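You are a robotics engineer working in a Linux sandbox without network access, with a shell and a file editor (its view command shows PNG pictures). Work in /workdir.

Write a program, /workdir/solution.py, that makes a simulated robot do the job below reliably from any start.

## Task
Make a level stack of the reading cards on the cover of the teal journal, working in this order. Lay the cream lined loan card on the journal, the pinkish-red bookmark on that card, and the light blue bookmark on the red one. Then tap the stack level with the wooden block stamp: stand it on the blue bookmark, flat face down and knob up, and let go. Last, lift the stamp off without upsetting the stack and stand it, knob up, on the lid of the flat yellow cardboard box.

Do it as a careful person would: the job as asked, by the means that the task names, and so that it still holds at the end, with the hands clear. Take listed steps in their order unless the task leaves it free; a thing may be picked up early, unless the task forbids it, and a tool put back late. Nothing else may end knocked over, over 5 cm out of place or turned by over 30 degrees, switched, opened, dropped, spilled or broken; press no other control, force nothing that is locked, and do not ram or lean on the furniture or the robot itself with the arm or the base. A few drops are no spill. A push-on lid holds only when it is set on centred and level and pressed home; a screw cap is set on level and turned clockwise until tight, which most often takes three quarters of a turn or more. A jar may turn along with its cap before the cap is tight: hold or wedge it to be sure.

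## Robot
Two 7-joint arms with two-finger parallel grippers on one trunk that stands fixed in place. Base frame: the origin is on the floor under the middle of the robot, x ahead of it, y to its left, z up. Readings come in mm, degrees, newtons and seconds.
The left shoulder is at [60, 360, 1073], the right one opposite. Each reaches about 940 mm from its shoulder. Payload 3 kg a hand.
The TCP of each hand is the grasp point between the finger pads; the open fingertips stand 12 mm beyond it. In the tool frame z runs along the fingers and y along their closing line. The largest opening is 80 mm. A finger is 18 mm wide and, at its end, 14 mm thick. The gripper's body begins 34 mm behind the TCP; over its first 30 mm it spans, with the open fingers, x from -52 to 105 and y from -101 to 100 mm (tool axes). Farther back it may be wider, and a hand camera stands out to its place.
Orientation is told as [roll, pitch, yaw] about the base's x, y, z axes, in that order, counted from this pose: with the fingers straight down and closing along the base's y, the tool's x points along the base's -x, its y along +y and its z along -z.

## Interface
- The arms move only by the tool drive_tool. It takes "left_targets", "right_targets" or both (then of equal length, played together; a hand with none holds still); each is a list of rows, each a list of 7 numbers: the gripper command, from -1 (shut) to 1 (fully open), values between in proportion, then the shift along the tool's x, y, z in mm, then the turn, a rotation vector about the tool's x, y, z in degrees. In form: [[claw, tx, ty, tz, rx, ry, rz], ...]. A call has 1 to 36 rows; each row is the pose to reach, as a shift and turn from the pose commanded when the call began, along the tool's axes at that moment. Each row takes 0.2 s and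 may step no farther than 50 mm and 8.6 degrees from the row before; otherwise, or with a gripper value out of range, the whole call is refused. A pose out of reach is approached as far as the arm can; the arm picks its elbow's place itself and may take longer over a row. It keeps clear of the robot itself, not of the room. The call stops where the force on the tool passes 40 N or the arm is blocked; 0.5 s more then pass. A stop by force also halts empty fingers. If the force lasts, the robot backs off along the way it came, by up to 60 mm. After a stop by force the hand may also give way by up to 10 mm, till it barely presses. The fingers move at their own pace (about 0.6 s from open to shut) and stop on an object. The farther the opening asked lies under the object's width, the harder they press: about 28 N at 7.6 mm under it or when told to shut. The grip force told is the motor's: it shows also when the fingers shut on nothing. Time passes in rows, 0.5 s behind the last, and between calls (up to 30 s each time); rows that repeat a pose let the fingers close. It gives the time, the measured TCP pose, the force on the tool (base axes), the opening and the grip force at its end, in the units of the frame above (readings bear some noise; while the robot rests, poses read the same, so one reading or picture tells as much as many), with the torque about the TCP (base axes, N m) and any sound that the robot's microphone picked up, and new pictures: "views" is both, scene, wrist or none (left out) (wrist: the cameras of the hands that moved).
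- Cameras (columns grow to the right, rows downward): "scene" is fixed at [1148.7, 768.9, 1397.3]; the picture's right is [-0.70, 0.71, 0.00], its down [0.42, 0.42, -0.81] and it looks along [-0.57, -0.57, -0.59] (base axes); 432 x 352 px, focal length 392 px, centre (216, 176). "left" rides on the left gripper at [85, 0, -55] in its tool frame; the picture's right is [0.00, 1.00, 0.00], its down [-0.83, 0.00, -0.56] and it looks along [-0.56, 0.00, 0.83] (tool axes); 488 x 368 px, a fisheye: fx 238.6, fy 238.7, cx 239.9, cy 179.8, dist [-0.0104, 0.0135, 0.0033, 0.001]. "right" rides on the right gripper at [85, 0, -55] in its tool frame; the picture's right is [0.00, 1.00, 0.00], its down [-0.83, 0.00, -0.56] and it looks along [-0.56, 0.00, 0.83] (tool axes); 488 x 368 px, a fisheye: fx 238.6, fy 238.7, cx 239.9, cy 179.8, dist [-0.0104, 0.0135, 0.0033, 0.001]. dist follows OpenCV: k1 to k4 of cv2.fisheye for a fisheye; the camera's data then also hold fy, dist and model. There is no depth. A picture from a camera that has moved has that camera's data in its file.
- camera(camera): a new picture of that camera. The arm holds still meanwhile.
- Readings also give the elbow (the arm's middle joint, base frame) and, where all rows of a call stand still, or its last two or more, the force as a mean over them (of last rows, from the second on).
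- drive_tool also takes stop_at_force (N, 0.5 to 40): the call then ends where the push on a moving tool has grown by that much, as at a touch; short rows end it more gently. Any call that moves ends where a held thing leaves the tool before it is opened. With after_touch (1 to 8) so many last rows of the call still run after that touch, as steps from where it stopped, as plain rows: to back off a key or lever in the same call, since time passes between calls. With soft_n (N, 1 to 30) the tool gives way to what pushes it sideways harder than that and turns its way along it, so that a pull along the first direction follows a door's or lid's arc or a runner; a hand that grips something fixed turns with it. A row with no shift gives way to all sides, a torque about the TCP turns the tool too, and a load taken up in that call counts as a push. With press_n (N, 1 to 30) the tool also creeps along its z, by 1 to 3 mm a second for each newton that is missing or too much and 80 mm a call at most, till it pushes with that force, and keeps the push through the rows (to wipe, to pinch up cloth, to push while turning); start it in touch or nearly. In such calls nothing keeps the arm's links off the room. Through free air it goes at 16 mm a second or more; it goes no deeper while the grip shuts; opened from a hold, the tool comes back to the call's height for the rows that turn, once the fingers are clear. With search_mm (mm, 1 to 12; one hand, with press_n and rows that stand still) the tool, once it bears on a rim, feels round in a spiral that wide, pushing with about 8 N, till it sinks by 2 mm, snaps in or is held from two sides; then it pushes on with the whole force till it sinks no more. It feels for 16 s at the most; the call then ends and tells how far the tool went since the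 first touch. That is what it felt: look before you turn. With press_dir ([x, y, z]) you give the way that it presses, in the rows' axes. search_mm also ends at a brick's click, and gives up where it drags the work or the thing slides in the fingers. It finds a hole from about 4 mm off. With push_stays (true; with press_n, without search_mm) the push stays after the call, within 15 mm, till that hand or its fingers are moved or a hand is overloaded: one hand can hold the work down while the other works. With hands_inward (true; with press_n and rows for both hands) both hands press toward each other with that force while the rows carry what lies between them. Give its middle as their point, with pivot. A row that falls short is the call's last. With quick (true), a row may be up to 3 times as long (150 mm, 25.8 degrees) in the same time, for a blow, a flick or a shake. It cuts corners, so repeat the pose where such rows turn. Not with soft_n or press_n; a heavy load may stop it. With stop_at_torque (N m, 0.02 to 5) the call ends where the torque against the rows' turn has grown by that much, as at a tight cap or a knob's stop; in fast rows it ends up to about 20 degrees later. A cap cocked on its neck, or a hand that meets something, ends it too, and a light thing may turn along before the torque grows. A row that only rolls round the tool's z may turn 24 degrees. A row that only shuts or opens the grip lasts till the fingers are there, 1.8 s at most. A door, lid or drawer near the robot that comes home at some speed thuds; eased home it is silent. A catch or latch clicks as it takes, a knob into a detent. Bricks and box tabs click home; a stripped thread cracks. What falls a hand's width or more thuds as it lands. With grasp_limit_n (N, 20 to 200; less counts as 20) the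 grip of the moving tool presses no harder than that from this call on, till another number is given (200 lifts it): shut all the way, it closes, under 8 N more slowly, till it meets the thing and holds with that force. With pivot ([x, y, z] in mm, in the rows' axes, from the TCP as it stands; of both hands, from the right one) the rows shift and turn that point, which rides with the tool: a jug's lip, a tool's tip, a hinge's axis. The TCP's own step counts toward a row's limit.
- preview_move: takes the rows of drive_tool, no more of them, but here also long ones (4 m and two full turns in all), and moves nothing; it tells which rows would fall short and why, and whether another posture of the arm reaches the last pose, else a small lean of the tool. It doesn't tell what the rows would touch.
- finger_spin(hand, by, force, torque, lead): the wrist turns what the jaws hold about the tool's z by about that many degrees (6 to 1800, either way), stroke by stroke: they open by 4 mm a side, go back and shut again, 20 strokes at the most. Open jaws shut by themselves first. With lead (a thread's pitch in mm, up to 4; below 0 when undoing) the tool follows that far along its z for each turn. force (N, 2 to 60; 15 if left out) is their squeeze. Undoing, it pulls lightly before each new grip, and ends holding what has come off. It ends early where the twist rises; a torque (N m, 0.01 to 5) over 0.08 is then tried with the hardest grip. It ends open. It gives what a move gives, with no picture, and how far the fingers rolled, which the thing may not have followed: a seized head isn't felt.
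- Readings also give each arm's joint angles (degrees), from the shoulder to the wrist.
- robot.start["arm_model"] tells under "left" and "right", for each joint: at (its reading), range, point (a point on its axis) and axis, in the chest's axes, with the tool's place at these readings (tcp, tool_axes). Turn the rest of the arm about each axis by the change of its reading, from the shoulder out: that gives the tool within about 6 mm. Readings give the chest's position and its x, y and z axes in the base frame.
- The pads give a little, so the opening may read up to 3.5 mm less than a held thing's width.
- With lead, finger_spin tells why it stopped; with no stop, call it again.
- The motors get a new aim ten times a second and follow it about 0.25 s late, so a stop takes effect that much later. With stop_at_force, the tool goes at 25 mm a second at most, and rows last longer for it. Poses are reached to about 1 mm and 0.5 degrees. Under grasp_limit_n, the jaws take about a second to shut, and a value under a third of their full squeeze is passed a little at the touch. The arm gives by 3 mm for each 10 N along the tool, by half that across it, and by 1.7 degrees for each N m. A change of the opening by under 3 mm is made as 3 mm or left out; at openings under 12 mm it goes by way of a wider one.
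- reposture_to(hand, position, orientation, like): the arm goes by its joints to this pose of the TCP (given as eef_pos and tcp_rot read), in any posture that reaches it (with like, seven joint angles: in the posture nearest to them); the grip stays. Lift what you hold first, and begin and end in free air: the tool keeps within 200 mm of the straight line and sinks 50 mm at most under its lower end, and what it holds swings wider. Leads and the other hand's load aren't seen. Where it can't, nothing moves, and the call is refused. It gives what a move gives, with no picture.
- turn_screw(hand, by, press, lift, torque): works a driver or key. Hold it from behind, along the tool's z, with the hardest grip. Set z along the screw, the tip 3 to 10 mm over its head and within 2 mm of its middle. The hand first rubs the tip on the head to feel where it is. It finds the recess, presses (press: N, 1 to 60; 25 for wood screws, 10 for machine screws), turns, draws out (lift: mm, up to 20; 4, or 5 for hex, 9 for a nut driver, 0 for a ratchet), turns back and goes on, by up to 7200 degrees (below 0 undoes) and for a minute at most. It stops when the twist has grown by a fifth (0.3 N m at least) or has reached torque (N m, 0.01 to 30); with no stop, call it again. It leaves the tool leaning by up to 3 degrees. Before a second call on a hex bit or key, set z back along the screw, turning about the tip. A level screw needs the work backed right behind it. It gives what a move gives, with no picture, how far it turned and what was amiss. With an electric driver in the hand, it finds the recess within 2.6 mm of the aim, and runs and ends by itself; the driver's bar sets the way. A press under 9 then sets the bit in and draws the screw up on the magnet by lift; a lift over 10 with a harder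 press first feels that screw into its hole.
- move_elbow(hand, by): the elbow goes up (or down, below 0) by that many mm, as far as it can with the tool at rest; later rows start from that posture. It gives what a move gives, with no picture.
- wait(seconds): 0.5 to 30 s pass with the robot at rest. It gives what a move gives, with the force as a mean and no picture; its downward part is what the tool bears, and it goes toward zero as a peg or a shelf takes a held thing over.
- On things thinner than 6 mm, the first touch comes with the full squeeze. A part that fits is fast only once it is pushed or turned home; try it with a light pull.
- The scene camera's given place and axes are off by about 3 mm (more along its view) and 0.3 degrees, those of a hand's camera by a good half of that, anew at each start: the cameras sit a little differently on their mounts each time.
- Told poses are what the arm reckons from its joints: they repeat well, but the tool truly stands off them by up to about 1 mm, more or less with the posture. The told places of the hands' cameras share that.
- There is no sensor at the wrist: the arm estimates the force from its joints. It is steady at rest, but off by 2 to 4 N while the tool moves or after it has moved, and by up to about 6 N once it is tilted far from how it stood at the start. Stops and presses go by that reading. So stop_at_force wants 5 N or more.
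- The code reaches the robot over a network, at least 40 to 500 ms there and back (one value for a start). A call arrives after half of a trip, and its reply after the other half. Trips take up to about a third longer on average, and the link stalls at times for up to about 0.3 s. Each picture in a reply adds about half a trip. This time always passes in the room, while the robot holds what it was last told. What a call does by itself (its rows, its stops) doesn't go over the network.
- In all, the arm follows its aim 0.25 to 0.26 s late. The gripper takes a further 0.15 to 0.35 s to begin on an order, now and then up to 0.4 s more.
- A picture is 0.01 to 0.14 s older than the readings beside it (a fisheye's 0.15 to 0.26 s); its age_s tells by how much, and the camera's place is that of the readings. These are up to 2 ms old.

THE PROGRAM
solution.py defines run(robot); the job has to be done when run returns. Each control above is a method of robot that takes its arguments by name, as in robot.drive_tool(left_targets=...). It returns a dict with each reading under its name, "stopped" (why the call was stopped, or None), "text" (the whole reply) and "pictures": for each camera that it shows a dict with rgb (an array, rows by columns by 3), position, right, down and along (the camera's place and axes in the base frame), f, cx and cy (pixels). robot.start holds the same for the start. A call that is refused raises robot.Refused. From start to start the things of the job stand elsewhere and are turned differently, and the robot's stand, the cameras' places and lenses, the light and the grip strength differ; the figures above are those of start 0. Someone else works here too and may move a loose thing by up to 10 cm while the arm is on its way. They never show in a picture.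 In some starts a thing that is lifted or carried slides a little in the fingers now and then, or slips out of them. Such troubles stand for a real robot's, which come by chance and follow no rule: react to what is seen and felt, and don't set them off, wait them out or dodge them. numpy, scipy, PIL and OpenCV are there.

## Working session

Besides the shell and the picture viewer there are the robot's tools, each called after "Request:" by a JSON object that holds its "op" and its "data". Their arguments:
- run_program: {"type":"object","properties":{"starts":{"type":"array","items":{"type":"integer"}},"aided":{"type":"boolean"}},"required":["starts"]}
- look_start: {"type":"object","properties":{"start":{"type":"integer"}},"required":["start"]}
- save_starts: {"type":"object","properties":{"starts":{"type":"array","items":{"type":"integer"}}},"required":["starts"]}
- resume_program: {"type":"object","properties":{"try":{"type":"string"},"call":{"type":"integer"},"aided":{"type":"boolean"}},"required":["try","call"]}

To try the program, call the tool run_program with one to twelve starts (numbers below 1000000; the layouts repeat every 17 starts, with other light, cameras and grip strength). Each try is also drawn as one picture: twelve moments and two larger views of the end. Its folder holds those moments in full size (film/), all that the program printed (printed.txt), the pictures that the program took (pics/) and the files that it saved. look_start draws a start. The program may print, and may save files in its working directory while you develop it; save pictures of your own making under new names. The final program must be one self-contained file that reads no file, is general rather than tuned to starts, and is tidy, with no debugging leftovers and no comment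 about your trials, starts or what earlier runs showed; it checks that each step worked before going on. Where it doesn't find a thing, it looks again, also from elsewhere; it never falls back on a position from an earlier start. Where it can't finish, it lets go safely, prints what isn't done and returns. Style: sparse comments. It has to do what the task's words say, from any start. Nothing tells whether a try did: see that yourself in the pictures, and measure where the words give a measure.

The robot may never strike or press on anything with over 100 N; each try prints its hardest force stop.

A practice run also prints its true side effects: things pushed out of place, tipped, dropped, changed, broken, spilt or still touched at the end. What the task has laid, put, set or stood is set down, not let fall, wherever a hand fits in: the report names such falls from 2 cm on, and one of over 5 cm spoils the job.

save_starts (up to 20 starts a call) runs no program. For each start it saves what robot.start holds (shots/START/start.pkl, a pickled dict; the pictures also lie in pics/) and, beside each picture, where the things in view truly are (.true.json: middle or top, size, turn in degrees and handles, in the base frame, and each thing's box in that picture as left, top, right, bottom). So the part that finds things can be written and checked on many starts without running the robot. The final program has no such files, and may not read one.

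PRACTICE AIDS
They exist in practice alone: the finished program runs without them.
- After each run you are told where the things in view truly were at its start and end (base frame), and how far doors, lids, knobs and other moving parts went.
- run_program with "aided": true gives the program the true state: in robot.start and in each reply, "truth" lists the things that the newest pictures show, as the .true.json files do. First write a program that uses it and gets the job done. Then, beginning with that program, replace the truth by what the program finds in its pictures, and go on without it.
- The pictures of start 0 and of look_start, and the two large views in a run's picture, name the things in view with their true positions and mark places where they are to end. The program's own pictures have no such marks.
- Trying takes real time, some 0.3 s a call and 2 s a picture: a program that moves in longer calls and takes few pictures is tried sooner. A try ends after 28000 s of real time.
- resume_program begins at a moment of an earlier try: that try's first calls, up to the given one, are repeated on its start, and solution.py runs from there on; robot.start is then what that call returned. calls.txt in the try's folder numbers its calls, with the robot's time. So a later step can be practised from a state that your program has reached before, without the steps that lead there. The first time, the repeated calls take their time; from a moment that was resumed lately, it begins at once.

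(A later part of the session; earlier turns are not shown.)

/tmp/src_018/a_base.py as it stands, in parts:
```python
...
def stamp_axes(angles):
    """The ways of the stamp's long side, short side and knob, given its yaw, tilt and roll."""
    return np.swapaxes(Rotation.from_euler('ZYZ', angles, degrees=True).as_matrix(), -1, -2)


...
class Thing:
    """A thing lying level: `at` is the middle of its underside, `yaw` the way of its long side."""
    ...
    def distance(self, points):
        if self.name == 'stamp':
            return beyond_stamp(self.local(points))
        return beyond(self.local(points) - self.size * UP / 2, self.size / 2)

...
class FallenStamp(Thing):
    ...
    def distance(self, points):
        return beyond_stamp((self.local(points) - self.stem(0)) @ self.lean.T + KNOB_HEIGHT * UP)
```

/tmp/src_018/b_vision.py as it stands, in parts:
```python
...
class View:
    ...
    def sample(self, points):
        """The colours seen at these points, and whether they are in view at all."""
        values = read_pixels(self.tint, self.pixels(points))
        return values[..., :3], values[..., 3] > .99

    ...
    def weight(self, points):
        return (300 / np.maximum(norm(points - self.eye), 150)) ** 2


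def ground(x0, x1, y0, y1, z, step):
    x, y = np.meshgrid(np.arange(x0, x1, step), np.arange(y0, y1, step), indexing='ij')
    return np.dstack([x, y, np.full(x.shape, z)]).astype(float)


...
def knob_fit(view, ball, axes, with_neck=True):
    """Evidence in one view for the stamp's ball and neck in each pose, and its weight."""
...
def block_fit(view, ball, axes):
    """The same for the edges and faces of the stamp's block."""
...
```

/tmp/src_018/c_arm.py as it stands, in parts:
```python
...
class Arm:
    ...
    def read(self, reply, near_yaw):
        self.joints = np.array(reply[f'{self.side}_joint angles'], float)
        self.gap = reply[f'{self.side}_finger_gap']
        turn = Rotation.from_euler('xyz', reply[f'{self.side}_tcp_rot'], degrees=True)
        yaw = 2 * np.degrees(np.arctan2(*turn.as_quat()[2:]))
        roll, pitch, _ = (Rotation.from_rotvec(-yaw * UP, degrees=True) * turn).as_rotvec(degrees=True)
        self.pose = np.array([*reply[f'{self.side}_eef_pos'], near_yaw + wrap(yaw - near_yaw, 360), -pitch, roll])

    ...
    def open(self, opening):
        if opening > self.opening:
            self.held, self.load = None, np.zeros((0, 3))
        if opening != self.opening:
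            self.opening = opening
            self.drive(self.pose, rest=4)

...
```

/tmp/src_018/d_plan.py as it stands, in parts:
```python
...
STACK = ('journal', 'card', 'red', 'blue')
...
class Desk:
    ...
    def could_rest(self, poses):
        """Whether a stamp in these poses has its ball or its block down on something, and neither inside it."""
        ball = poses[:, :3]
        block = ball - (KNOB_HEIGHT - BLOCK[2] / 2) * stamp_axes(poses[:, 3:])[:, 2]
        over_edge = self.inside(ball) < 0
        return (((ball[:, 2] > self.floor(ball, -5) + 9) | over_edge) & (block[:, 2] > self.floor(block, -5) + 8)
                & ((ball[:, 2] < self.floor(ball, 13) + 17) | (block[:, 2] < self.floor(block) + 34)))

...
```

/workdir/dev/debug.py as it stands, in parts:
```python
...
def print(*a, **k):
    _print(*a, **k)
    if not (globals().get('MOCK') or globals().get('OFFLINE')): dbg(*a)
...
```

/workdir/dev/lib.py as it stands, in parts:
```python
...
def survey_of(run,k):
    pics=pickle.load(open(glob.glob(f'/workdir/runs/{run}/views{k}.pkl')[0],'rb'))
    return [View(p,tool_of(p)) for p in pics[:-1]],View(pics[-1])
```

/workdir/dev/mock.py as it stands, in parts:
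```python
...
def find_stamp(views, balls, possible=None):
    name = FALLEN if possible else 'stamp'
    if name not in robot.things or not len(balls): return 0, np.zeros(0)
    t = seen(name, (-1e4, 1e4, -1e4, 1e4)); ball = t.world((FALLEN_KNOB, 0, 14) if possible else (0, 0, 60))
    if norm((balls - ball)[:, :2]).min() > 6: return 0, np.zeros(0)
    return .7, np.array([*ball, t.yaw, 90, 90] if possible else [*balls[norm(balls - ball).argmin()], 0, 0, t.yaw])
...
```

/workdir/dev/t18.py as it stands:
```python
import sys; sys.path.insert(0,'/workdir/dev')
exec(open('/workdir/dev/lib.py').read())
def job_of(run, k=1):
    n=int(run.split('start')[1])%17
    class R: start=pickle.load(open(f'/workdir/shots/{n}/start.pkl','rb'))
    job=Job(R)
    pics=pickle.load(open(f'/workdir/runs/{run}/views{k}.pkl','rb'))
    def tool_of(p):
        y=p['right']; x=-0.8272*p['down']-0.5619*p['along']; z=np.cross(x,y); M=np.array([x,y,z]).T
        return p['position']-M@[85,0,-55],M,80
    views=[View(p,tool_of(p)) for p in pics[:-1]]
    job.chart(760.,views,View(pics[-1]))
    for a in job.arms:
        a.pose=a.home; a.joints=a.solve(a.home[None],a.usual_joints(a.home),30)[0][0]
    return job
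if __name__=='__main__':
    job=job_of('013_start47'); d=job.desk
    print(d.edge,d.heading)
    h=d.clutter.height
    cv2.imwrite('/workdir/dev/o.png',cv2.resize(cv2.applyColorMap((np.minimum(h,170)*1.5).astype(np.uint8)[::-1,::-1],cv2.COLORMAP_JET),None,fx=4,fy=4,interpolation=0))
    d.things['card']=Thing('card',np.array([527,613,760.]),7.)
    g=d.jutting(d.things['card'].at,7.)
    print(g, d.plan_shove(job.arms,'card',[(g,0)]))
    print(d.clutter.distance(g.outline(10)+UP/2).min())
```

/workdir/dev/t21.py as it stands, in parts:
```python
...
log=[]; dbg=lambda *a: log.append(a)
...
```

```bash
cd /workdir && cat dev/exp_slip.py; cat dev/exp.sh 2>/dev/null; cat dev/build.sh; ls dev runs | head -120
```

```text
def run(robot):
    job = Job(robot)
    rng = np.random.default_rng(int(np.asarray(robot.start['pictures']['left']['rgb']).sum()) % 100000)
    real, left = robot.drive_tool, {'stamp': 2, FALLEN: 0, 'red': rng.random() < .5, 'blue': rng.random() < .8, 'card': rng.random() < .3}
    def drive_tool(**kw):
        arm = job.active
        key = next(k for k in kw if k.endswith('_targets')); rows = np.array(kw[key])
        if arm and arm.held and len(kw) == 1 and left[arm.held] and norm(rows[-1, 1:4]) > 70 and len(rows) > 6 and rng.random() < .8:
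            k = rng.integers(1, len(rows))
            at = arm.pose[:3] + frames(arm.pose) @ rows[min(k + 1, len(rows) - 1), 1:4]
            if job.desk.inside(at) > 30:
                left[arm.held] = int(left[arm.held]) - 1
                rows = np.vstack([rows, rows[-1:], rows[-1:], rows[-1:], rows[-1:]])[:k + 4]
                rows[k:, 0] = 2 * (arm.gap + 30) / 80 - 1
                real(**{key: rows.tolist()}); _state['n'] += 2
                real(**{key: [[rows[-1, 0], *(UP * z @ frames(arm.pose)), 0, 0, 0] for z in (7, 14)]})
                reply = real(**{key: [[-1, 0, 0, 0, 0, 0, 0]] * 2})
                dbg('EXPERIMENT dropped', arm.held)
                return reply
        return real(**kw)
    def camera(camera):
        r = robot.camera(camera=camera)
        for t in r.get('truth', []) if camera == 'scene' else []:
            if any(k in t['name'] for k in ('bookmark', 'stamp', 'loan')): dbg('TRUTH', 'seen', {k: v for k, v in t.items() if k not in ('box', 'boxes', 'size', 'handles')})
        return r
    class Wrapped:
        def __getattr__(self, name): return {'drive_tool': drive_tool, 'camera': camera}.get(name) or getattr(robot, name)
    for arm in job.arms: arm.robot = Wrapped()
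    job.robot = Wrapped()
    job.work()
#!/bin/bash
# dev/exp.sh LAYOUT FILE: solution.py = src + debug + arm model + experiment (for resume_program)
cd /workdir
python3 - "$1" > /tmp/model.py <<'P'
import pickle,sys,json,numpy as np
s=pickle.load(open(f'/workdir/shots/{sys.argv[1]}/start.pkl','rb'))
print('\nfalse=False\nMODEL =',json.dumps({k:s[k] for k in('arm_model','chest position','chest axes')},default=lambda o:o.tolist()))
P
cat src/*.py dev/debug.py /tmp/model.py "$2" > solution.py; python3 -m py_compile solution.py; rm -rf __pycache__
#!/bin/bash
cd /workdir
if [ "$1" = final ]; then cat src/*.py | grep -v '#DBG$' > solution.py; else cat src/*.py dev/debug.py > solution.py; fi
python3 -m py_compile solution.py && wc -l solution.py; rm -rf __pycache__
dev:
all.sh
b_vision_old.txt
build.sh
c1.py
core0.py
crop.py
data.py
debug.py
drags.py
drags2.py
e1.py
ed.py
ends.py
exp.sh
exp_drop.py
exp_slip.py
holds.py
k1.py
k2.py
kin.py
lib.py
looks.py
m0.png
m12.png
m15.png
m3.png
m6.png
m9.png
mock
mock.py
mont.py
o.png
o.py
rect.py
sheet.py
show.sh
slips.py
story.py
t1.py
t10.py
t11.py
t12.py
t13.py
t14.py
t15.py
t16.py
t17.py
t18.py
t19.py
t2.py
t20.py
t21.py
t22.py
t3.py
t4.py
t5.py
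t6.py
t7.py
t8.py
t9.py
tab.py
x1.py
x2.py

runs:
002_start0
003_start0
004_start0
005_start0
006_start17
006_start18
006_start19
006_start20
006_start21
006_start22
006_start23
006_start24
006_start25
007_start26
008_start27
008_start28
008_start29
008_start30
008_start31
008_start32
008_start33
008_start34
009_start28
010_start28
011_start28
012_start35
012_start36
012_start37
012_start38
012_start40
012_start42
012_start43
012_start49
013_start39
013_start41
013_start43
013_start44
013_start45
013_start46
013_start47
013_start48
013_start49
013_start50
013_start51
013_start52
014_start10
014_start11
014_start12
014_start15
014_start3
014_start6
014_start7
014_start8
```

```bash
cd /workdir && cat dev/show.sh; cat dev/ed.py; grep -n "EXPERIMENT\|Setback\|DONE\|TRUTH" runs/018_start14/log.txt | cut -c1-220 | head -50
```

```text
#!/bin/bash
# dev/show.sh RUN FROM TO [grep -v pattern]: compact log between call numbers
f=/workdir/runs/$1/log.txt; [ -f $f ] || f=/workdir/runs/$1/printed.txt
awk -v a=$2 -v b=$3 '{ if (match($0,/^\[[0-9]+/)) n=substr($0,2,RLENGTH-1)+0; if (n>=a && n<=b) print }' $f | grep -v "picture\|${4:-route}" | sed -E "s/np.float64//g; s/  +/ /g; s/\[ /[/g; s/'press_n': /P/; s/'stop_at_force': /S/; s/stopped in row ([0-9]+) \([a-z]+ hand\): the force on the tool changed.*/T\1/; s/ [0-9]+s\]/]/; s/\.0?([] ,])/\1/g" | cut -c1-170
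def sub(path, old, new):
    path = '/workdir/src/' + path
    s = open(path).read(); assert s.count(old) == 1, (path, old[:60], s.count(old)); open(path, 'w').write(s.replace(old, new))
def between(path, start, end, new):
    path = '/workdir/src/' + path
    s = open(path).read(); assert s.count(start) == 1, (start, s.count(start)); i = s.index(start); j = s.index(end, i); open(path, 'w').write(s[:i] + new + s[j:])
21:[20 19s] TRUTH seen {'name': 'loan card', 'centre': [762.0, 467.0, 760.0], 'yaw': 103.0, 'tilt': 0, 'foot_top_z': [760.0, 761.0]}
22:[20 19s] TRUTH seen {'name': 'wooden bookmark', 'centre': [789.0, 65.0, 761.0], 'yaw': 107.0, 'tilt': 0, 'foot_top_z': [760.0, 763.0]}
23:[20 19s] TRUTH seen {'name': 'wooden bookmark', 'centre': [627.0, -81.0, 761.0], 'yaw': -94.0, 'tilt': 0, 'foot_top_z': [760.0, 763.0]}
24:[20 19s] TRUTH seen {'name': 'rubber stamp', 'centre': [836.0, 192.0, 796.0], 'yaw': 113.0, 'tilt': 0, 'foot_top_z': [760.0, 833.0]}
201:[95 193s] DONE 1
234:[113 221s] DONE 2
251:[124 238s] EXPERIMENT dropped blue
253:[125 243s] Setback: the blue slipped from the fingers
282:[151 279s] TRUTH seen {'name': 'loan card', 'centre': [652.0, 283.0, 778.0], 'yaw': 52.0, 'tilt': 0, 'foot_top_z': [777.0, 778.0]}
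283:[151 279s] TRUTH seen {'name': 'wooden bookmark', 'centre': [650.0, 285.0, 780.0], 'yaw': 53.0, 'tilt': 0, 'foot_top_z': [778.0, 781.0]}
284:[151 279s] TRUTH seen {'name': 'wooden bookmark', 'centre': [642.0, 152.0, 771.0], 'yaw': -121.0, 'tilt': 18, 'foot_top_z': [760.0, 783.0]}
285:[151 279s] TRUTH seen {'name': 'rubber stamp', 'centre': [836.0, 192.0, 796.0], 'yaw': 113.0, 'tilt': 0, 'foot_top_z': [760.0, 833.0]}
353:[177 346s] Setback: not found: blue
378:[200 374s] TRUTH seen {'name': 'loan card', 'centre': [652.0, 283.0, 778.0], 'yaw': 52.0, 'tilt': 0, 'foot_top_z': [777.0, 778.0]}
379:[200 374s] TRUTH seen {'name': 'wooden bookmark', 'centre': [649.0, 285.0, 780.0], 'yaw': 53.0, 'tilt': 0, 'foot_top_z': [778.0, 781.0]}
380:[200 374s] TRUTH seen {'name': 'wooden bookmark', 'centre': [658.0, 139.0, 778.0], 'yaw': -125.0, 'tilt': 90, 'foot_top_z': [760.0, 796.0]}
381:[200 374s] TRUTH seen {'name': 'rubber stamp', 'centre': [836.0, 192.0, 796.0], 'yaw': 113.0, 'tilt': 0, 'foot_top_z': [760.0, 833.0]}
398:[201 374s] Setback: not found: blue
420:[221 418s] TRUTH seen {'name': 'loan card', 'centre': [652.0, 283.0, 778.0], 'yaw': 52.0, 'tilt': 0, 'foot_top_z': [777.0, 778.0]}
421:[221 418s] TRUTH seen {'name': 'wooden bookmark', 'centre': [649.0, 285.0, 780.0], 'yaw': 53.0, 'tilt': 0, 'foot_top_z': [778.0, 781.0]}
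422:[221 418s] TRUTH seen {'name': 'wooden bookmark', 'centre': [658.0, 139.0, 778.0], 'yaw': -125.0, 'tilt': 90, 'foot_top_z': [760.0, 796.0]}
423:[221 418s] TRUTH seen {'name': 'rubber stamp', 'centre': [836.0, 192.0, 796.0], 'yaw': 113.0, 'tilt': 0, 'foot_top_z': [760.0, 833.0]}
436:[222 418s] Setback: not found: blue
458:[242 469s] TRUTH seen {'name': 'loan card', 'centre': [652.0, 283.0, 778.0], 'yaw': 52.0, 'tilt': 0, 'foot_top_z': [777.0, 778.0]}
459:[242 469s] TRUTH seen {'name': 'wooden bookmark', 'centre': [649.0, 285.0, 780.0], 'yaw': 53.0, 'tilt': 0, 'foot_top_z': [778.0, 781.0]}
460:[242 469s] TRUTH seen {'name': 'wooden bookmark', 'centre': [658.0, 139.0, 778.0], 'yaw': -125.0, 'tilt': 90, 'foot_top_z': [760.0, 796.0]}
461:[242 469s] TRUTH seen {'name': 'rubber stamp', 'centre': [836.0, 192.0, 796.0], 'yaw': 113.0, 'tilt': 0, 'foot_top_z': [760.0, 833.0]}
475:[243 469s] Setback: not found: blue
496:[263 514s] TRUTH seen {'name': 'loan card', 'centre': [652.0, 283.0, 778.0], 'yaw': 52.0, 'tilt': 0, 'foot_top_z': [777.0, 778.0]}
497:[263 514s] TRUTH seen {'name': 'wooden bookmark', 'centre': [649.0, 285.0, 780.0], 'yaw': 53.0, 'tilt': 0, 'foot_top_z': [778.0, 781.0]}
498:[263 514s] TRUTH seen {'name': 'wooden bookmark', 'centre': [658.0, 139.0, 778.0], 'yaw': -125.0, 'tilt': 90, 'foot_top_z': [760.0, 796.0]}
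499:[263 514s] TRUTH seen {'name': 'rubber stamp', 'centre': [836.0, 192.0, 796.0], 'yaw': 113.0, 'tilt': 0, 'foot_top_z': [760.0, 833.0]}
515:[264 514s] Setback: not found: blue
537:[284 558s] TRUTH seen {'name': 'loan card', 'centre': [652.0, 283.0, 778.0], 'yaw': 52.0, 'tilt': 0, 'foot_top_z': [777.0, 778.0]}
538:[284 558s] TRUTH seen {'name': 'wooden bookmark', 'centre': [649.0, 285.0, 780.0], 'yaw': 53.0, 'tilt': 0, 'foot_top_z': [778.0, 781.0]}
539:[284 558s] TRUTH seen {'name': 'wooden bookmark', 'centre': [658.0, 139.0, 778.0], 'yaw': -125.0, 'tilt': 90, 'foot_top_z': [760.0, 796.0]}
540:[284 558s] TRUTH seen {'name': 'rubber stamp', 'centre': [836.0, 192.0, 796.0], 'yaw': 113.0, 'tilt': 0, 'foot_top_z': [760.0, 833.0]}
553:[285 558s] Setback: not found: blue
575:[305 610s] TRUTH seen {'name': 'loan card', 'centre': [652.0, 283.0, 778.0], 'yaw': 52.0, 'tilt': 0, 'foot_top_z': [777.0, 778.0]}
576:[305 610s] TRUTH seen {'name': 'wooden bookmark', 'centre': [649.0, 285.0, 780.0], 'yaw': 53.0, 'tilt': 0, 'foot_top_z': [778.0, 781.0]}
577:[305 610s] TRUTH seen {'name': 'wooden bookmark', 'centre': [658.0, 139.0, 778.0], 'yaw': -125.0, 'tilt': 90, 'foot_top_z': [760.0, 796.0]}
578:[305 610s] TRUTH seen {'name': 'rubber stamp', 'centre': [836.0, 192.0, 796.0], 'yaw': 113.0, 'tilt': 0, 'foot_top_z': [760.0, 833.0]}
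592:[306 610s] Setback: not found: blue
613:[326 655s] TRUTH seen {'name': 'loan card', 'centre': [652.0, 283.0, 778.0], 'yaw': 52.0, 'tilt': 0, 'foot_top_z': [777.0, 778.0]}
614:[326 655s] TRUTH seen {'name': 'wooden bookmark', 'centre': [649.0, 285.0, 780.0], 'yaw': 53.0, 'tilt': 0, 'foot_top_z': [778.0, 781.0]}
615:[326 655s] TRUTH seen {'name': 'wooden bookmark', 'centre': [658.0, 139.0, 778.0], 'yaw': -125.0, 'tilt': 90, 'foot_top_z': [760.0, 796.0]}
616:[326 655s] TRUTH seen {'name': 'rubber stamp', 'centre': [836.0, 192.0, 796.0], 'yaw': 113.0, 'tilt': 0, 'foot_top_z': [760.0, 833.0]}
634:[327 655s] Setback: not found: blue
657:[347 701s] TRUTH seen {'name': 'loan card', 'centre': [652.0, 283.0, 778.0], 'yaw': 52.0, 'tilt': 0, 'foot_top_z': [777.0, 778.0]}
658:[347 701s] TRUTH seen {'name': 'wooden bookmark', 'centre': [649.0, 285.0, 780.0], 'yaw': 53.0, 'tilt': 0, 'foot_top_z': [778.0, 781.0]}
```

```bash
cd /workdir && for s in 5 10; do echo == $s; grep -n "EXPERIMENT\|Setback\|DONE\|TRUTH.*stamp" runs/018_start$s/log.txt | cut -c1-220 | tail -12; tail -5 runs/018_start$s/log.txt | cut -c1-200; done
```

```text
== 5
349:[189 375s] DONE 3
362:[199 424s] EXPERIMENT dropped stamp
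364:[200 429s] Setback: the stamp slipped from the fingers
396:[226 469s] TRUTH seen {'name': 'rubber stamp', 'centre': [743.0, 231.0, 774.0], 'yaw': 155.0, 'tilt': 92, 'foot_top_z': [759.0, 789.0]}
468:[270 591s] EXPERIMENT dropped stamp
470:[271 595s] Setback: the stamp slipped from the fingers
501:[296 630s] TRUTH seen {'name': 'rubber stamp', 'centre': [662.0, 380.0, 796.0], 'yaw': 5.0, 'tilt': 0, 'foot_top_z': [760.0, 833.0]}
524:[305 676s] Setback: the stamp slipped from the fingers
556:[330 711s] TRUTH seen {'name': 'rubber stamp', 'centre': [716.0, 292.0, 796.0], 'yaw': -79.0, 'tilt': 0, 'foot_top_z': [760.0, 833.0]}
596:[349 778s] DONE 4
615:[361 812s] Setback: the stamp slipped from the fingers
651:[389 856s] TRUTH seen {'name': 'rubber stamp', 'centre': [611.0, 115.0, 785.0], 'yaw': -4.0, 'tilt': 69, 'foot_top_z': [759.0, 811.0]}
[390 856s] flat journal 0.5 0.52 [888.8  39.4 759.9] 90.3 
[390 856s] stamp 0.2 [ 871.  -381.5  819.9    0.     0.    -1. ]
[390 856s] fallen stamp 0.5 [613.  137.  793.7  86.   68.   90. ]
[390 856s] flat blue 0.99 1.0 [577.1 196.1 781.2] 94.2 
[390 856s] flat blue 0.87 1.0 [577.1 196.1 781.2] 94.2 
== 10
161:[77 196s] DONE 1
178:[87 219s] Setback: the red slipped from the fingers
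209:[112 264s] TRUTH seen {'name': 'rubber stamp', 'centre': [824.0, 102.0, 796.0], 'yaw': 13.0, 'tilt': 0, 'foot_top_z': [760.0, 833.0]}
251:[113 264s] DONE 2
287:[132 327s] DONE 3
304:[145 364s] EXPERIMENT dropped stamp
306:[146 371s] Setback: the stamp slipped from the fingers
339:[173 425s] TRUTH seen {'name': 'rubber stamp', 'centre': [702.0, 155.0, 781.0], 'yaw': -102.0, 'tilt': 112, 'foot_top_z': [751.0, 811.0]}
351:[174 425s] Setback: not found: stamp
376:[194 476s] TRUTH seen {'name': 'rubber stamp', 'centre': [702.0, 155.0, 781.0], 'yaw': -102.0, 'tilt': 112, 'foot_top_z': [751.0, 811.0]}
388:[195 476s] Setback: not found: stamp
413:[215 532s] TRUTH seen {'name': 'rubber stamp', 'centre': [702.0, 155.0, 781.0], 'yaw': -102.0, 'tilt': 112, 'foot_top_z': [751.0, 811.0]}
[216 532s] flat journal 0.49 0.79 [ 974.1 -710.8  759.9] 5.7 
[216 532s] stamp 0.26 [ 927.  -196.   819.9    0.     0.     3. ]
[216 532s] fallen stamp 0.31 [998.5  91.  802.4 149.   54.   96. ]
[216 532s] flat blue 0.98 0.98 [606.5 179.8 781.2] 245.2 
[216 532s] flat blue 0.86 0.98 [606.5 179.8 781.2] 65.2 
```

```bash
cd /workdir && dev/show.sh 018_start14 151 177 | grep -v TRUTH | tail -52
```

```text
[152] flat box 0.79 0.93 [716.5 -76.2 759.7] 1.5 
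[152] flat box 0.67 0.93 [716.5 -76.3 759.7] 1.5 
[152] flat box 0.51 0.42 [728.7 -61.7 759.7] 91.3 
[152] flat journal 0.74 0.93 [650.9 275.3 759.7] 46.1 
[152] flat journal 0.62 0.93 [650.9 275.3 759.7] 46.1 
[152] flat journal 0.49 0.49 [910.9 24.5 759.7] 92.1 
[152] stamp 0.51 [835 190 819.7 0 0 115 ]
[152] fallen stamp 0.5 [836.5 190 818.2 343 2 128 ]
[152] flat blue 0.66 0.74 [643.4 149.3 759.7] 56.7 
[152] flat red 0.99 1 [648.2 281.3 778 ] 53.4 
[152] flat red 0.87 1 [648.2 281.3 778 ] 53.4 
[152] plan blue left 6.9 [0 -6 15 270 0 0] 80 [686 114 760] 57
[153] l 19 [649.2 145.6 845.5 -33.5 -0.1 0.1] gap 79.5 F [-1 0 0] q [3 33 18 110 -15 40 -4] 
[154] flat blue 0.85 0.5 [647.1 147.5 759.7] 57.2 
[154] flat blue 0.73 0.51 [650.3 152.5 759.7] 57.2 
[154] flat blue 0.79 0.38 [660.4 171.8 759.7] 56.1 35
[154] flat blue 0.79 0.38 [658.2 170.8 759.7] 57.1 -35
[154] flat blue 0.85 0.39 [652.7 172.7 759.7] 57.2 -60
[154] flat blue 0.85 0 [654.9 165.3 759.7] 54 60
[155] l 7 [618.9 146.2 925.5 -33.4 -0.1 0.1] gap 79.5 F [-1 1 0] q [0 20 22 116 -10 46 -6] 
[156] flat blue 0.89 0.54 [646.3 149.3 759.7] 57.8 
[156] flat blue 0.77 0.58 [645.7 148.3 759.7] 57.8 
[156] flat blue 0.77 0.35 [657.5 170.2 759.7] 57 35
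[156] flat blue 0.77 0.36 [655.8 170.2 759.7] 58 -35
[156] flat blue 0.84 0.36 [651.4 174.4 759.7] 57.9 -60
[156] flat blue 0.84 0 [651.9 165.3 759.7] 60 60
[157] l 7 [598.8 255.6 975.2 -33.4 -0.1 0.1] gap 79.5 F [-1 0 1] q [-8 7 20 125 -3 48 -20] 
[158] flat blue 0.88 0.54 [641.2 149.3 759.7] 55.9 
[158] flat blue 0.76 0.59 [642.7 148.1 759.7] 52.8 
[158] flat blue 0.43 0.24 [658.5 195.7 777.2] 63.7 
[158] flat blue 0.73 0.36 [659.8 171 759.7] 56 35
[158] flat blue 0.73 0.38 [657.1 166.2 759.7] 57.3 -35
[158] flat blue 0.79 0.34 [650.6 166.7 759.7] 57.3 -60
[158] flat blue 0.79 0 [654.9 165.3 759.7] 60 60
[159] l 11 [599 35.8 976 -33.4 -0.1 0.1] gap 79.5 F [-1 0 0] q [6 22 28 107 -12 55 6] 
[160] flat blue 0.73 0.75 [642.5 149.8 759.7] 58.9 
[160] flat blue 0.61 0.87 [642.4 150.1 759.7] 59.1 
[161] l 9 [650.3 145.3 845.2 -33.4 -0.1 0.1] gap 79.5 F [0 0 0] q [1 33 20 109 -17 40 -2] 
[162] l 1 [647.5 146.7 829.4 -31.2 0.3 0 ] gap 79.5 F [0 0 0] q [1 35 19 110 -18 38 0] 
[163] l 10 {S6} [647.7 147.2 786.7 -30.7 -0.2 0.3] gap 79.5 F [0 0 1] q [3 40 17 108 -20 35 2] T10
[164] l 2 {S6} [647.6 147.4 786.6 -31.3 -0 -0.2] gap 79.5 F [0 0 1] q [3 40 17 109 -19 34 1] T2
[165] l 3 {P7} [648.5 146.3 785.2 -31.4 0.2 0 ] gap 79.5 F [1 0 5] q [3 40 17 108 -20 34 1] 
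[166] l 17 {P7, S20} [667.2 129.7 771.9 -32.5 -0.1 -0.2] gap 79.5 F [0 0 3] q [5 45 17 102 -20 37 0] 
[167] l 17 {P7, S20} [690.1 111.9 772 -34.8 -0.2 -0.1] gap 79.5 F [-2 1 3] q [6 49 17 94 -20 40 -2] stopped in row 17 (left hand): the force on the tool passed its limit 
[168] l 2 [690.1 111.9 787 -34.8 -0.2 -0.1] gap 79.5 F [-1 0 0] q [6 47 18 95 -19 42 -2] 
[169] l 5 [690.9 111.8 841.9 -34.8 -0.2 -0.1] gap 79.5 F [-1 0 0] q [5 41 19 96 -17 46 -3] 
[171] l 7 [660.7 112.5 922 -34.8 -0.2 -0.1] gap 79.5 F [-1 1 0] q [3 29 22 103 -14 51 -4] 
[173] l 7 [640.6 221.1 971.6 -34.8 -0.2 -0.1] gap 79.5 F [0 0 0] q [-7 16 22 114 -7 51 -16] 
[175] l 11 [641.5 1.9 971.7 -34.8 -0.3 -0.1] gap 79.5 F [0 0 -1] q [12 31 24 92 -14 60 5] 
[177] l 9 [691.1 111.7 842.4 -34.8 -0.2 -0.1] gap 79.5 F [-2 0 0] q [4 41 20 96 -18 46 -2] 
[177] Setback: not found: blue
```

```bash
cd /workdir && dev/show.sh 018_start10 132 220 | grep -v "left \|right " | tail -50; cat dev/crop.py; cat dev/debug.py
```

```text
[177] l 6 [690.2 140.1 1050.3 -0.2 -0 -0.3] gap 79.6 F [-2 0 0] q [-14 27 41 91 -19 68 30] 
[179] l 6 [689.4 340.3 1050.3 0.2 -0.1 0.1] gap 79.6 F [0 -1 -1] q [-32 19 38 101 -13 64 10] 
[181] l 6 [640.4 539.9 1049.7 0 -0.1 0 ] gap 79.6 F [-1 -1 -2] q [-48 13 34 107 -8 62 -12] 
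[183] l 6 [420.5 569.8 1059.6 -0.1 0.3 0 ] gap 79.6 F [0 0 -1] q [-55 -24 23 143 11 59 -39] 
[185] r 10 [520.4 -199.3 1089.6 0 -0 -0.2] gap 79.6 F [2 1 -1] q [-44 -22 58 128 20 66 4] 
[187] r 6 [690.1 -140.2 1049.3 -0.1 0 0.1] gap 79.6 F [1 1 1] q [-24 33 55 91 -28 71 36] 
[189] r 6 [690.4 -341.7 1050.4 -0.2 -0 0.2] gap 79.6 F [0 1 1] q [-49 26 59 101 -24 67 17] 
[191] r 6 [641 -539.1 1050.8 0.5 -0.1 -0.4] gap 79.6 F [0 2 1] q [-70 20 58 106 -19 64 -5] 
[193] r 6 [420.5 -569.3 1059.3 0 0.2 0 ] gap 79.6 F [-1 2 1] q [-77 -31 44 143 24 62 -49] 
[194] TRUTH seen {'name': 'loan card', 'centre': [618, 173, 778], 'yaw': 58, 'tilt': 0, 'foot_top_z': [777, 778]}
[194] TRUTH seen {'name': 'wooden bookmark', 'centre': [609, 176, 780], 'yaw': -115, 'tilt': 0, 'foot_top_z': [778, 781]}
[194] TRUTH seen {'name': 'wooden bookmark', 'centre': [606, 177, 783], 'yaw': 65, 'tilt': 0, 'foot_top_z': [781, 784]}
[194] TRUTH seen {'name': 'rubber stamp', 'centre': [702, 155, 781], 'yaw': -102, 'tilt': 112, 'foot_top_z': [751, 811]}
[195] flat box 0.92 0.97 [663.3 -330.1 759.9] 143.4 
[195] flat box 0.8 0.97 [663.3 -330.1 759.9] 143.4 
[195] flat box 0.57 0.41 [680.9 -327.5 759.9] 53.8 
[195] flat journal 0.76 0.91 [617.6 173.3 759.9] 58.5 
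[195] flat journal 0.64 0.91 [617.6 173.3 759.9] 58.5 
[195] flat journal 0.54 0.26 [906.8 93.8 759.9] 94.1 
[195] flat journal 0.47 0.81 [971 -711 759.9] 4.8 
[195] stamp 0.27 [443 635 819.9 0 0 11 ]
[195] fallen stamp 0.22 [521.5 318.5 804.9 103 64 164 ]
[195] flat blue 0.98 0.98 [606.5 179.5 781.2] 245.1 
[195] flat blue 0.86 0.98 [606.5 179.5 781.2] 65.1 
[195] Setback: not found: stamp
[196] l 9 [484.5 245.1 1099.7 -0.1 0.1 0.1] gap 79.6 F [-1 -1 -1] q [-40 -32 49 134 25 69 -5] 
[198] l 6 [655.5 185.9 1059.1 0.1 -0.4 0 ] gap 79.6 F [-2 0 -1] q [-37 24 61 102 -23 68 31] 
[200] l 6 [655 385.2 1060.2 -0.1 0.3 -0.2] gap 79.6 F [-2 0 -1] q [-60 17 62 109 -16 64 9] 
[202] l 6 [604.4 584.9 1060.3 0.2 0.1 0.2] gap 79.6 F [-1 0 0] q [-76 13 57 110 -13 63 -14] 
[204] l 6 [419.6 569.5 1060.9 0.2 -0.2 -0.1] gap 79.6 F [-1 0 -1] q [-76 -30 43 142 23 63 -48] 
[206] r 9 [483.9 -244.2 1099.3 0.1 -0.2 -0.1] gap 79.6 F [1 2 1] q [-14 -22 27 135 11 66 6] 
[208] r 6 [655.5 -185.2 1060.2 0.1 -0.2 -0 ] gap 79.6 F [1 1 1] q [-12 15 31 103 -8 64 22] 
[210] r 6 [654.4 -385.4 1060 -0.1 0.3 0.2] gap 79.6 F [-1 2 1] q [-24 9 23 109 -4 62 0] 
[212] r 6 [605.2 -585.3 1061.2 -0 -0.1 0 ] gap 79.6 F [0 2 0] q [-34 8 13 110 -2 62 -21] 
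[214] r 6 [419.6 -569.1 1059.2 -0 -0 0 ] gap 79.6 F [0 0 2] q [-41 -22 10 144 5 59 -34] 
[215] TRUTH seen {'name': 'loan card', 'centre': [618, 173, 778], 'yaw': 58, 'tilt': 0, 'foot_top_z': [777, 778]}
[215] TRUTH seen {'name': 'wooden bookmark', 'centre': [609, 176, 780], 'yaw': -115, 'tilt': 0, 'foot_top_z': [778, 781]}
[215] TRUTH seen {'name': 'wooden bookmark', 'centre': [606, 177, 783], 'yaw': 65, 'tilt': 0, 'foot_top_z': [781, 784]}
[215] TRUTH seen {'name': 'rubber stamp', 'centre': [702, 155, 781], 'yaw': -102, 'tilt': 112, 'foot_top_z': [751, 811]}
[216] flat box 0.92 0.96 [663.4 -330.2 759.9] 143.5 
[216] flat box 0.8 0.96 [663.4 -330.2 759.9] 143.5 
[216] flat box 0.56 0.4 [681 -327.4 759.9] 53.8 
[216] flat journal 0.76 0.91 [617.1 173.3 759.9] 58.6 
[216] flat journal 0.64 0.91 [617 173.3 759.9] 58.6 
[216] flat journal 0.55 0.26 [908.9 67.5 759.9] 96.1 
[216] flat journal 0.49 0.79 [974.1 -710.8 759.9] 5.7 
[216] stamp 0.26 [927 -196 819.9 0 0 3 ]
[216] fallen stamp 0.31 [998.5 91 802.4 149 54 96 ]
[216] flat blue 0.98 0.98 [606.5 179.8 781.2] 245.2 
[216] flat blue 0.86 0.98 [606.5 179.8 781.2] 65.2 
"""python3 dev/crop.py RUN SURVEY x y z [RUN SURVEY x y z ...]: crops of survey views round a point"""
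import sys,pickle,glob
OFFLINE=True
for f in sorted(glob.glob('/workdir/src/*.py')) + ['/workdir/dev/debug.py']: exec(compile(open(f).read(), f, 'exec'))
rows=[]; a=sys.argv[1:]
for i in range(0,len(a),5):
    pics=pickle.load(open(f'/workdir/runs/{a[i]}/views{a[i+1]}.pkl','rb')); p=np.array(a[i+2:i+5],float)
    vs=sorted((View(q) for q in pics),key=lambda v:norm(v.eye-p)); out=[]
    for v in vs:
        u=v.pixels(p)
        if 20<u[0]<470 and 10<u[1]<300:
            r=int(95*v.picture['f']/norm(v.eye-p))
            out.append(cv2.resize(cv2.getRectSubPix(np.asarray(v.picture['rgb']),(2*r,2*r),tuple(map(float,u))),(240,240),interpolation=cv2.INTER_CUBIC))
    rows.append(np.hstack((out+[0*out[0]]*5)[:5]))
cv2.imwrite('/workdir/dev/o.png',np.vstack(rows)[...,::-1])


import pickle as _pickle, time as _time
np.set_printoptions(suppress=True, linewidth=200)
_state = {'clock': 0, 'n': 0, 'pics': [], 'surveys': 0}
def dbg(*a):
    line = ' '.join([f'[{_state["n"]} {_state["clock"]:.0f}s]', *map(str, a)]).replace('np.float64', '')
    if globals().get('MOCK') or globals().get('OFFLINE'): _print(line)
    else:
        with open('log.txt', 'a') as f: f.write(line + '\n')
_print = print
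def print(*a, **k):
    _print(*a, **k)
    if not (globals().get('MOCK') or globals().get('OFFLINE')): dbg(*a)
def dbg_drive(arm, part, options, reply):
    _state['clock'] = reply['clock']; _state['n'] += 1
    o = {k: v for k, v in options.items() if k != 'press_dir'}
    dbg(arm.side[0], len(part), o or '', arm.pose.round(1), 'gap', arm.gap, 'F', np.round(reply[arm.side + '_ft_force']).astype(int), 'q', arm.joints.round().astype(int), (reply['stopped'] or '')[:110])
    text = reply.get('text', '')
    for line in text.splitlines():
        if 'sound' in line.lower() or 'heard' in line.lower(): dbg('   TEXT', line[:200])
def dbg_picture(arm, picture):
    _state['n'] += 1
    dbg('picture', arm.side)
    _state['pics'].append(dict(n=_state['n'], picture=dict(picture), pose=arm.pose, gap=arm.gap, held=arm.held, load=arm.load))
    if not globals().get('MOCK'): _pickle.dump(_state['pics'][-1], open(f'look{_state["n"]:03d}.pkl', 'wb'))
def dbg_survey(views, overview):
    _state['n'] += 1; _state['surveys'] += 1
    if not globals().get('MOCK'): _pickle.dump([dict(v.picture) for v in views + [overview]], open(f'views{_state["surveys"]}.pkl', 'wb'))
```

```bash
cd /workdir && cat dev/t22.py; ls runs/018_start10/*.pkl | tr '\n' ' '; OMP_NUM_THREADS=1 python3 dev/crop.py 018_start10 3 702 155 781 018_start10 4 702 155 781 018_start10 5 702 155 781
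```

```text
import sys; pattern=sys.argv[1]; sys.argv=sys.argv[:1]
exec(open('/workdir/dev/t21.py').read())
import re,os
for f in sorted(glob.glob(f'/workdir/runs/{pattern}/log.txt')):
    run=f.split('/')[-2]; job=job_of(run); d=job.desk; seen=set(); T=deepcopy(d.things); out=['%.2f'%[a for a in log if a[0]=='stamp'][-1][1]]
    for l in open(f):
        m=re.match(r'\[(\d+) \d+s\] (fallen )?stamp (0\.\d+) \[(.*)\]',l)
        if not(m and float(m[3])>.36 and m[1] not in seen and os.path.exists(f'/workdir/runs/{run}/look{int(m[1]):03d}.pkl')): continue
        seen.add(m[1]); p=np.array(m[4].split(),float); d.things=deepcopy(T); log.clear()
        if float(m[3])>.62 and not m[2]: continue
        for i in range(1,4): d.things[STACK[i]]=Thing(STACK[i],d.things[STACK[i-1]].top,d.things['journal'].yaw)
        d.things['stamp']=Thing('stamp',p[:3].copy(),p[3])
        ok=d.recognise('stamp',[look(run,m[1])[0]],square(p,130))
        out.append(f"{m[1]}{'F' if m[2] else ''}:{'none' if not ok else 'FALLEN%.0f'%d.things[FALLEN].tilt if FALLEN in d.things else ''}"+'/'.join('%.2f'%a[1] for a in log))
    print(run[-10:],*out,flush=True)
runs/018_start10/look002.pkl runs/018_start10/look004.pkl runs/018_start10/look006.pkl runs/018_start10/look008.pkl runs/018_start10/look010.pkl runs/018_start10/look012.pkl runs/018_start10/look014.pkl runs/018_start10/look016.pkl runs/018_start10/look018.pkl runs/018_start10/look020.pkl runs/018_start10/look029.pkl runs/018_start10/look039.pkl runs/018_start10/look042.pkl runs/018_start10/look050.pkl runs/018_start10/look051.pkl runs/018_start10/look059.pkl runs/018_start10/look067.pkl runs/018_start10/look077.pkl runs/018_start10/look080.pkl runs/018_start10/look094.pkl runs/018_start10/look096.pkl runs/018_start10/look098.pkl runs/018_start10/look100.pkl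 runs/018_start10/look102.pkl runs/018_start10/look104.pkl runs/018_start10/look106.pkl runs/018_start10/look108.pkl runs/018_start10/look110.pkl runs/018_start10/look112.pkl runs/018_start10/look116.pkl runs/018_start10/look125.pkl runs/018_start10/look132.pkl runs/018_start10/look138.pkl runs/018_start10/look154.pkl runs/018_start10/look156.pkl runs/018_start10/look158.pkl runs/018_start10/look160.pkl runs/018_start10/look162.pkl runs/018_start10/look165.pkl runs/018_start10/look167.pkl runs/018_start10/look169.pkl runs/018_start10/look171.pkl runs/018_start10/look173.pkl runs/018_start10/look176.pkl runs/018_start10/look178.pkl runs/018_start10/look180.pkl runs/018_start10/look182.pkl runs/018_start10/look184.pkl runs/018_start10/look186.pkl runs/018_start10/look188.pkl runs/018_start10/look190.pkl runs/018_start10/look192.pkl runs/018_start10/look194.pkl runs/018_start10/look197.pkl runs/018_start10/look199.pkl runs/018_start10/look201.pkl runs/018_start10/look203.pkl runs/018_start10/look205.pkl runs/018_start10/look207.pkl runs/018_start10/look209.pkl runs/018_start10/look211.pkl runs/018_start10/look213.pkl runs/018_start10/look215.pkl runs/018_start10/views1.pkl runs/018_start10/views2.pkl runs/018_start10/views3.pkl runs/018_start10/views4.pkl runs/018_start10/views5.pkl 
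```

View /workdir/dev/o.png

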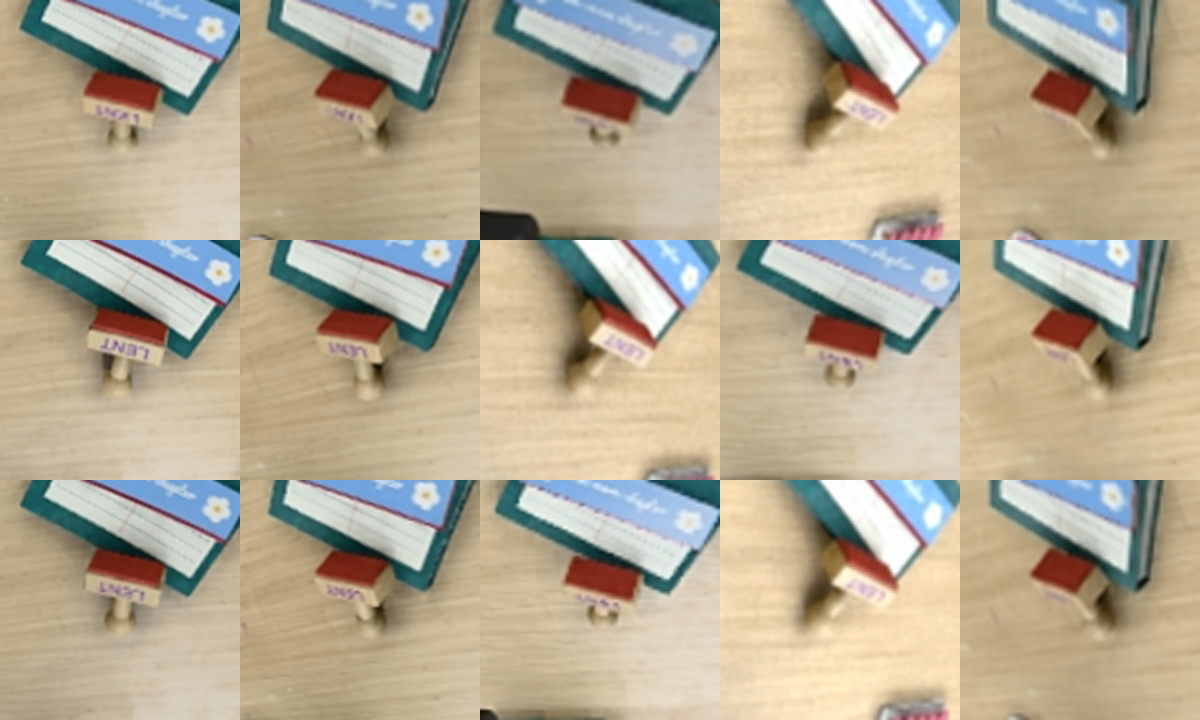

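```bash
cd /workdir && cat dev/t21.py; dev/show.sh 018_start10 132 153 | tail -24
```

```text
__name__='x'
exec(open('/workdir/dev/t18.py').read())
log=[]; dbg=lambda *a: log.append(a)
def show(name):
    print('   ',' | '.join(' '.join(str(np.round(x).astype(int)) if isinstance(x,np.ndarray) else str(x) for x in a) for a in log if name in a[0] or (a[0]=='flat' and a[1]==name and a[2]**.5*a[3]>.53))); log.clear()
def brief(p): return p and (p.arm.side,round(float(p.cost),1),p.grip.round().tolist(),p.goal.at.round().tolist())
def case(run,ks,slip,name='stamp',stack=3):
    job=job_of(run); d=job.desk; log.clear()
    for i in range(1,stack+1): d.things[STACK[i]]=Thing(STACK[i],d.things[STACK[i-1]].top,d.things['journal'].yaw)
    d.mishaps.append(np.array([*slip,860,0,0,0.])); T=deepcopy(d.things)
    for k in ks:
        d.things=deepcopy(T); V,S=survey_of(run,k); t0=time.time()
        ok=d.recognise(name,V,WHOLE_DESK); print(run,k,ok,FALLEN in d.things,'%.0fs'%(time.time()-t0)); show(name)
        if k==ks[0] and ok:
            d.map_clutter(V+[S])
            if FALLEN in d.things:
                f=d.things[FALLEN]; print('    right',brief(d.plan_righting(job.arms,f)),'carry',brief(d.plan_carry(job.arms,FALLEN,d.free_spots(FALLEN,[],f.at,12))))
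            elif name!='stamp': print('    shove',brief(d.plan_shove(job.arms,name,d.nudges(name))))
if len(sys.argv)>1: exec(sys.argv[1])
[132] DONE 3
[132] plan stamp left 8.5 [0 0 60 345 15 0] 60 [615 179 784] 238
[133] r 18 [548.8 -27.9 906.4 136.7 -0.2 0.2] gap 51.7 F [-1 2 1] q [-8 27 44 117 -27 46 -85] 
[134] r 17 [481.2 -234.6 947 35.8 -0 0.2] gap 51.7 F [0 2 0] q [-19 -9 36 147 8 40 -25] 
[135] r 17 [419.7 -569.5 1059.8 0.2 0.1 0.1] gap 51.7 F [-1 2 1] q [-41 -22 10 144 5 59 -34] 
[136] l 21 [804.7 104.5 887.1 -1.9 14.9 0.1] gap 80 F [-2 0 0] q [4 51 21 76 -29 44 33] 
[137] l 5 [804.6 104.8 886.7 -1.9 14.9 -0 ] gap 60 F [-2 0 0] q [4 51 21 76 -29 44 33] 
[138] stamp 0.7 [824.5 104 819.9 0 0 11 ]
[139] l 1 [810.4 104.6 873.8 -4 15 -0 ] gap 60 F [-1 0 0] q [4 53 21 74 -29 43 31] 
[140] l 12 {S6} [824.8 104.7 818.9 -3.9 15 0 ] gap 60 F [-1 0 0] q [6 61 19 67 -29 42 30] 
[141] l 5 [824.8 104.8 819.1 -4.3 15 0 ] gap 22.8 F [-1 0 0] q [6 61 19 67 -29 42 30] 
[142] l 4 [824.2 104.3 844.1 -4.3 15 0 ] gap 22.8 F [-2 0 -1] q [6 58 20 68 -29 43 29] 
[143] l 14 [819.7 141.7 863.3 -70.2 14.9 0 ] gap 22.8 F [-1 -1 -1] q [-12 63 41 67 -29 53 -46] 
[145] EXPERIMENT dropped stamp
[146] l 14 [615.5 180.6 878.8 -137.6 15.3 0.2] gap 0 F [-1 -1 -1] q [-43 49 64 112 -36 58 -100] 
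[146] Setback: the stamp slipped from the fingers
[147] l 5 [615.5 180.6 878.8 -137.6 15.3 0.2] gap 59.7 F [0 -1 -1] q [-43 49 64 112 -36 58 -100] 
[148] l 5 [624.1 189.4 926.9 -137.6 15.3 0.2] gap 59.7 F [0 -1 0] q [-45 46 68 109 -32 63 -102] 
[149] l 6 [624.4 189.3 977.1 -137.6 15.3 0.2] gap 59.7 F [-1 -2 0] q [-48 42 72 108 -28 68 -103] 
[150] l 18 [509.7 246.2 1006.6 -40.2 4.7 0.5] gap 59.7 F [-1 -1 -1] q [-109 20 124 142 -21 47 -10] 
[151] l 18 [419.8 569.4 1061 0.1 -0.3 0 ] gap 59.7 F [-2 1 -1] q [-145 44 122 141 -38 71 1] 
[151] left reposture [420 570.1 1060 0 -0.2 -0.2] [-30 -22 -0 143 -0 59 -30] like [-30 -22 0 143 0 59 -30] None
[152] l 5 [419.7 569.8 1059.9 0 -0 0 ] gap 79.6 F [-1 0 0] q [-30 -22 0 144 0 58 -30] 
[153] l 8 [449.8 289.6 1110.2 0 0.1 0 ] gap 79.6 F [-1 1 0] q [-15 -31 22 141 12 68 0] 
```

```bash
cd /workdir && cat dev/t18.py | head -30; cat > dev/t23.py <<'E'
import sys; sys.argv=sys.argv[:1]
exec(open('/workdir/dev/t21.py').read())
run='018_start10'
job=job_of(run); d=job.desk
for i in range(1,4): d.things[STACK[i]]=Thing(STACK[i],d.things[STACK[i-1]].top,d.things['journal'].yaw)
for k in (3,4,5):
    V,S=survey_of(run,k); log.clear()
    balls=np.vstack([ground(700,750,130,180,z,2).reshape(-1,3) for z in (771,773,776)])
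    s,p=find_stamp(V,balls,lambda t:np.ones(len(t),bool)); print(k,round(s,2),p.round(),d.could_rest(p[None]))
    s,p2=find_stamp(V,balls,d.could_rest); print(k,round(s,2),p2.round())
    ax=stamp_axes(p[None,3:])
    print([ (round(float(knob_fit(v,p[None,:3],ax,False)[0][0]),2),round(float(knob_fit(v,p[None,:3],ax)[0][0]),2),round(float(block_fit(v,p[None,:3],ax)[0][0]),2),round(float(v.weight(p[:3])),1)) for v in V if v.sample(p[None,:3])[1][0] and v.weight(p[:3])>.3])
    print(d.clutter.distance(np.array([[*p[:2],820]])))
E
OMP_NUM_THREADS=1 python3 dev/t23.py
```

```text
import sys; sys.path.insert(0,'/workdir/dev')
exec(open('/workdir/dev/lib.py').read())
def job_of(run, k=1):
    n=int(run.split('start')[1])%17
    class R: start=pickle.load(open(f'/workdir/shots/{n}/start.pkl','rb'))
    job=Job(R)
    pics=pickle.load(open(f'/workdir/runs/{run}/views{k}.pkl','rb'))
    def tool_of(p):
        y=p['right']; x=-0.8272*p['down']-0.5619*p['along']; z=np.cross(x,y); M=np.array([x,y,z]).T
        return p['position']-M@[85,0,-55],M,80
    views=[View(p,tool_of(p)) for p in pics[:-1]]
    job.chart(760.,views,View(pics[-1]))
    for a in job.arms:
        a.pose=a.home; a.joints=a.solve(a.home[None],a.usual_joints(a.home),30)[0][0]
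    return job
if __name__=='__main__':
    job=job_of('013_start47'); d=job.desk
    print(d.edge,d.heading)
    h=d.clutter.height
    cv2.imwrite('/workdir/dev/o.png',cv2.resize(cv2.applyColorMap((np.minimum(h,170)*1.5).astype(np.uint8)[::-1,::-1],cv2.COLORMAP_JET),None,fx=4,fy=4,interpolation=0))
    d.things['card']=Thing('card',np.array([527,613,760.]),7.)
    g=d.jutting(d.things['card'].at,7.)
    print(g, d.plan_shove(job.arms,'card',[(g,0)]))
    print(d.clutter.distance(g.outline(10)+UP/2).min())
3 0.24 [722. 138. 766.  79.  87. 154.] [False]
3 0.23 [720. 142. 770. 111. 102. 154.]
[(0.46, 0.44, 0.23, 0.5), (0.1, 0.26, 0.16, 0.4)]
[150.85942]
4 0.18 [716. 165. 774. 160.  32. 127.] [False]
4 0.34 [726. 154. 770.  -8. 111.  98.]
[(0.26, 0.14, -0.07, 0.4), (0.5, 0.5, 0.11, 0.7), (0.17, 0.17, 0.29, 0.6), (0.17, -0.01, 0.14, 0.3), (0.25, 0.26, 0.07, 0.4)]
[158.45984]
5 0.19 [710. 129. 778. 100.  71. 158.] [False]
5 0.16 [720. 171. 776. 132.  91. 151.]
[(0.15, 0.2, 0.13, 0.4), (0.25, 0.31, 0.17, 0.7), (0.27, 0.34, 0.27, 0.5), (0.09, 0.1, 0.03, 0.4)]
[159.22293]
```

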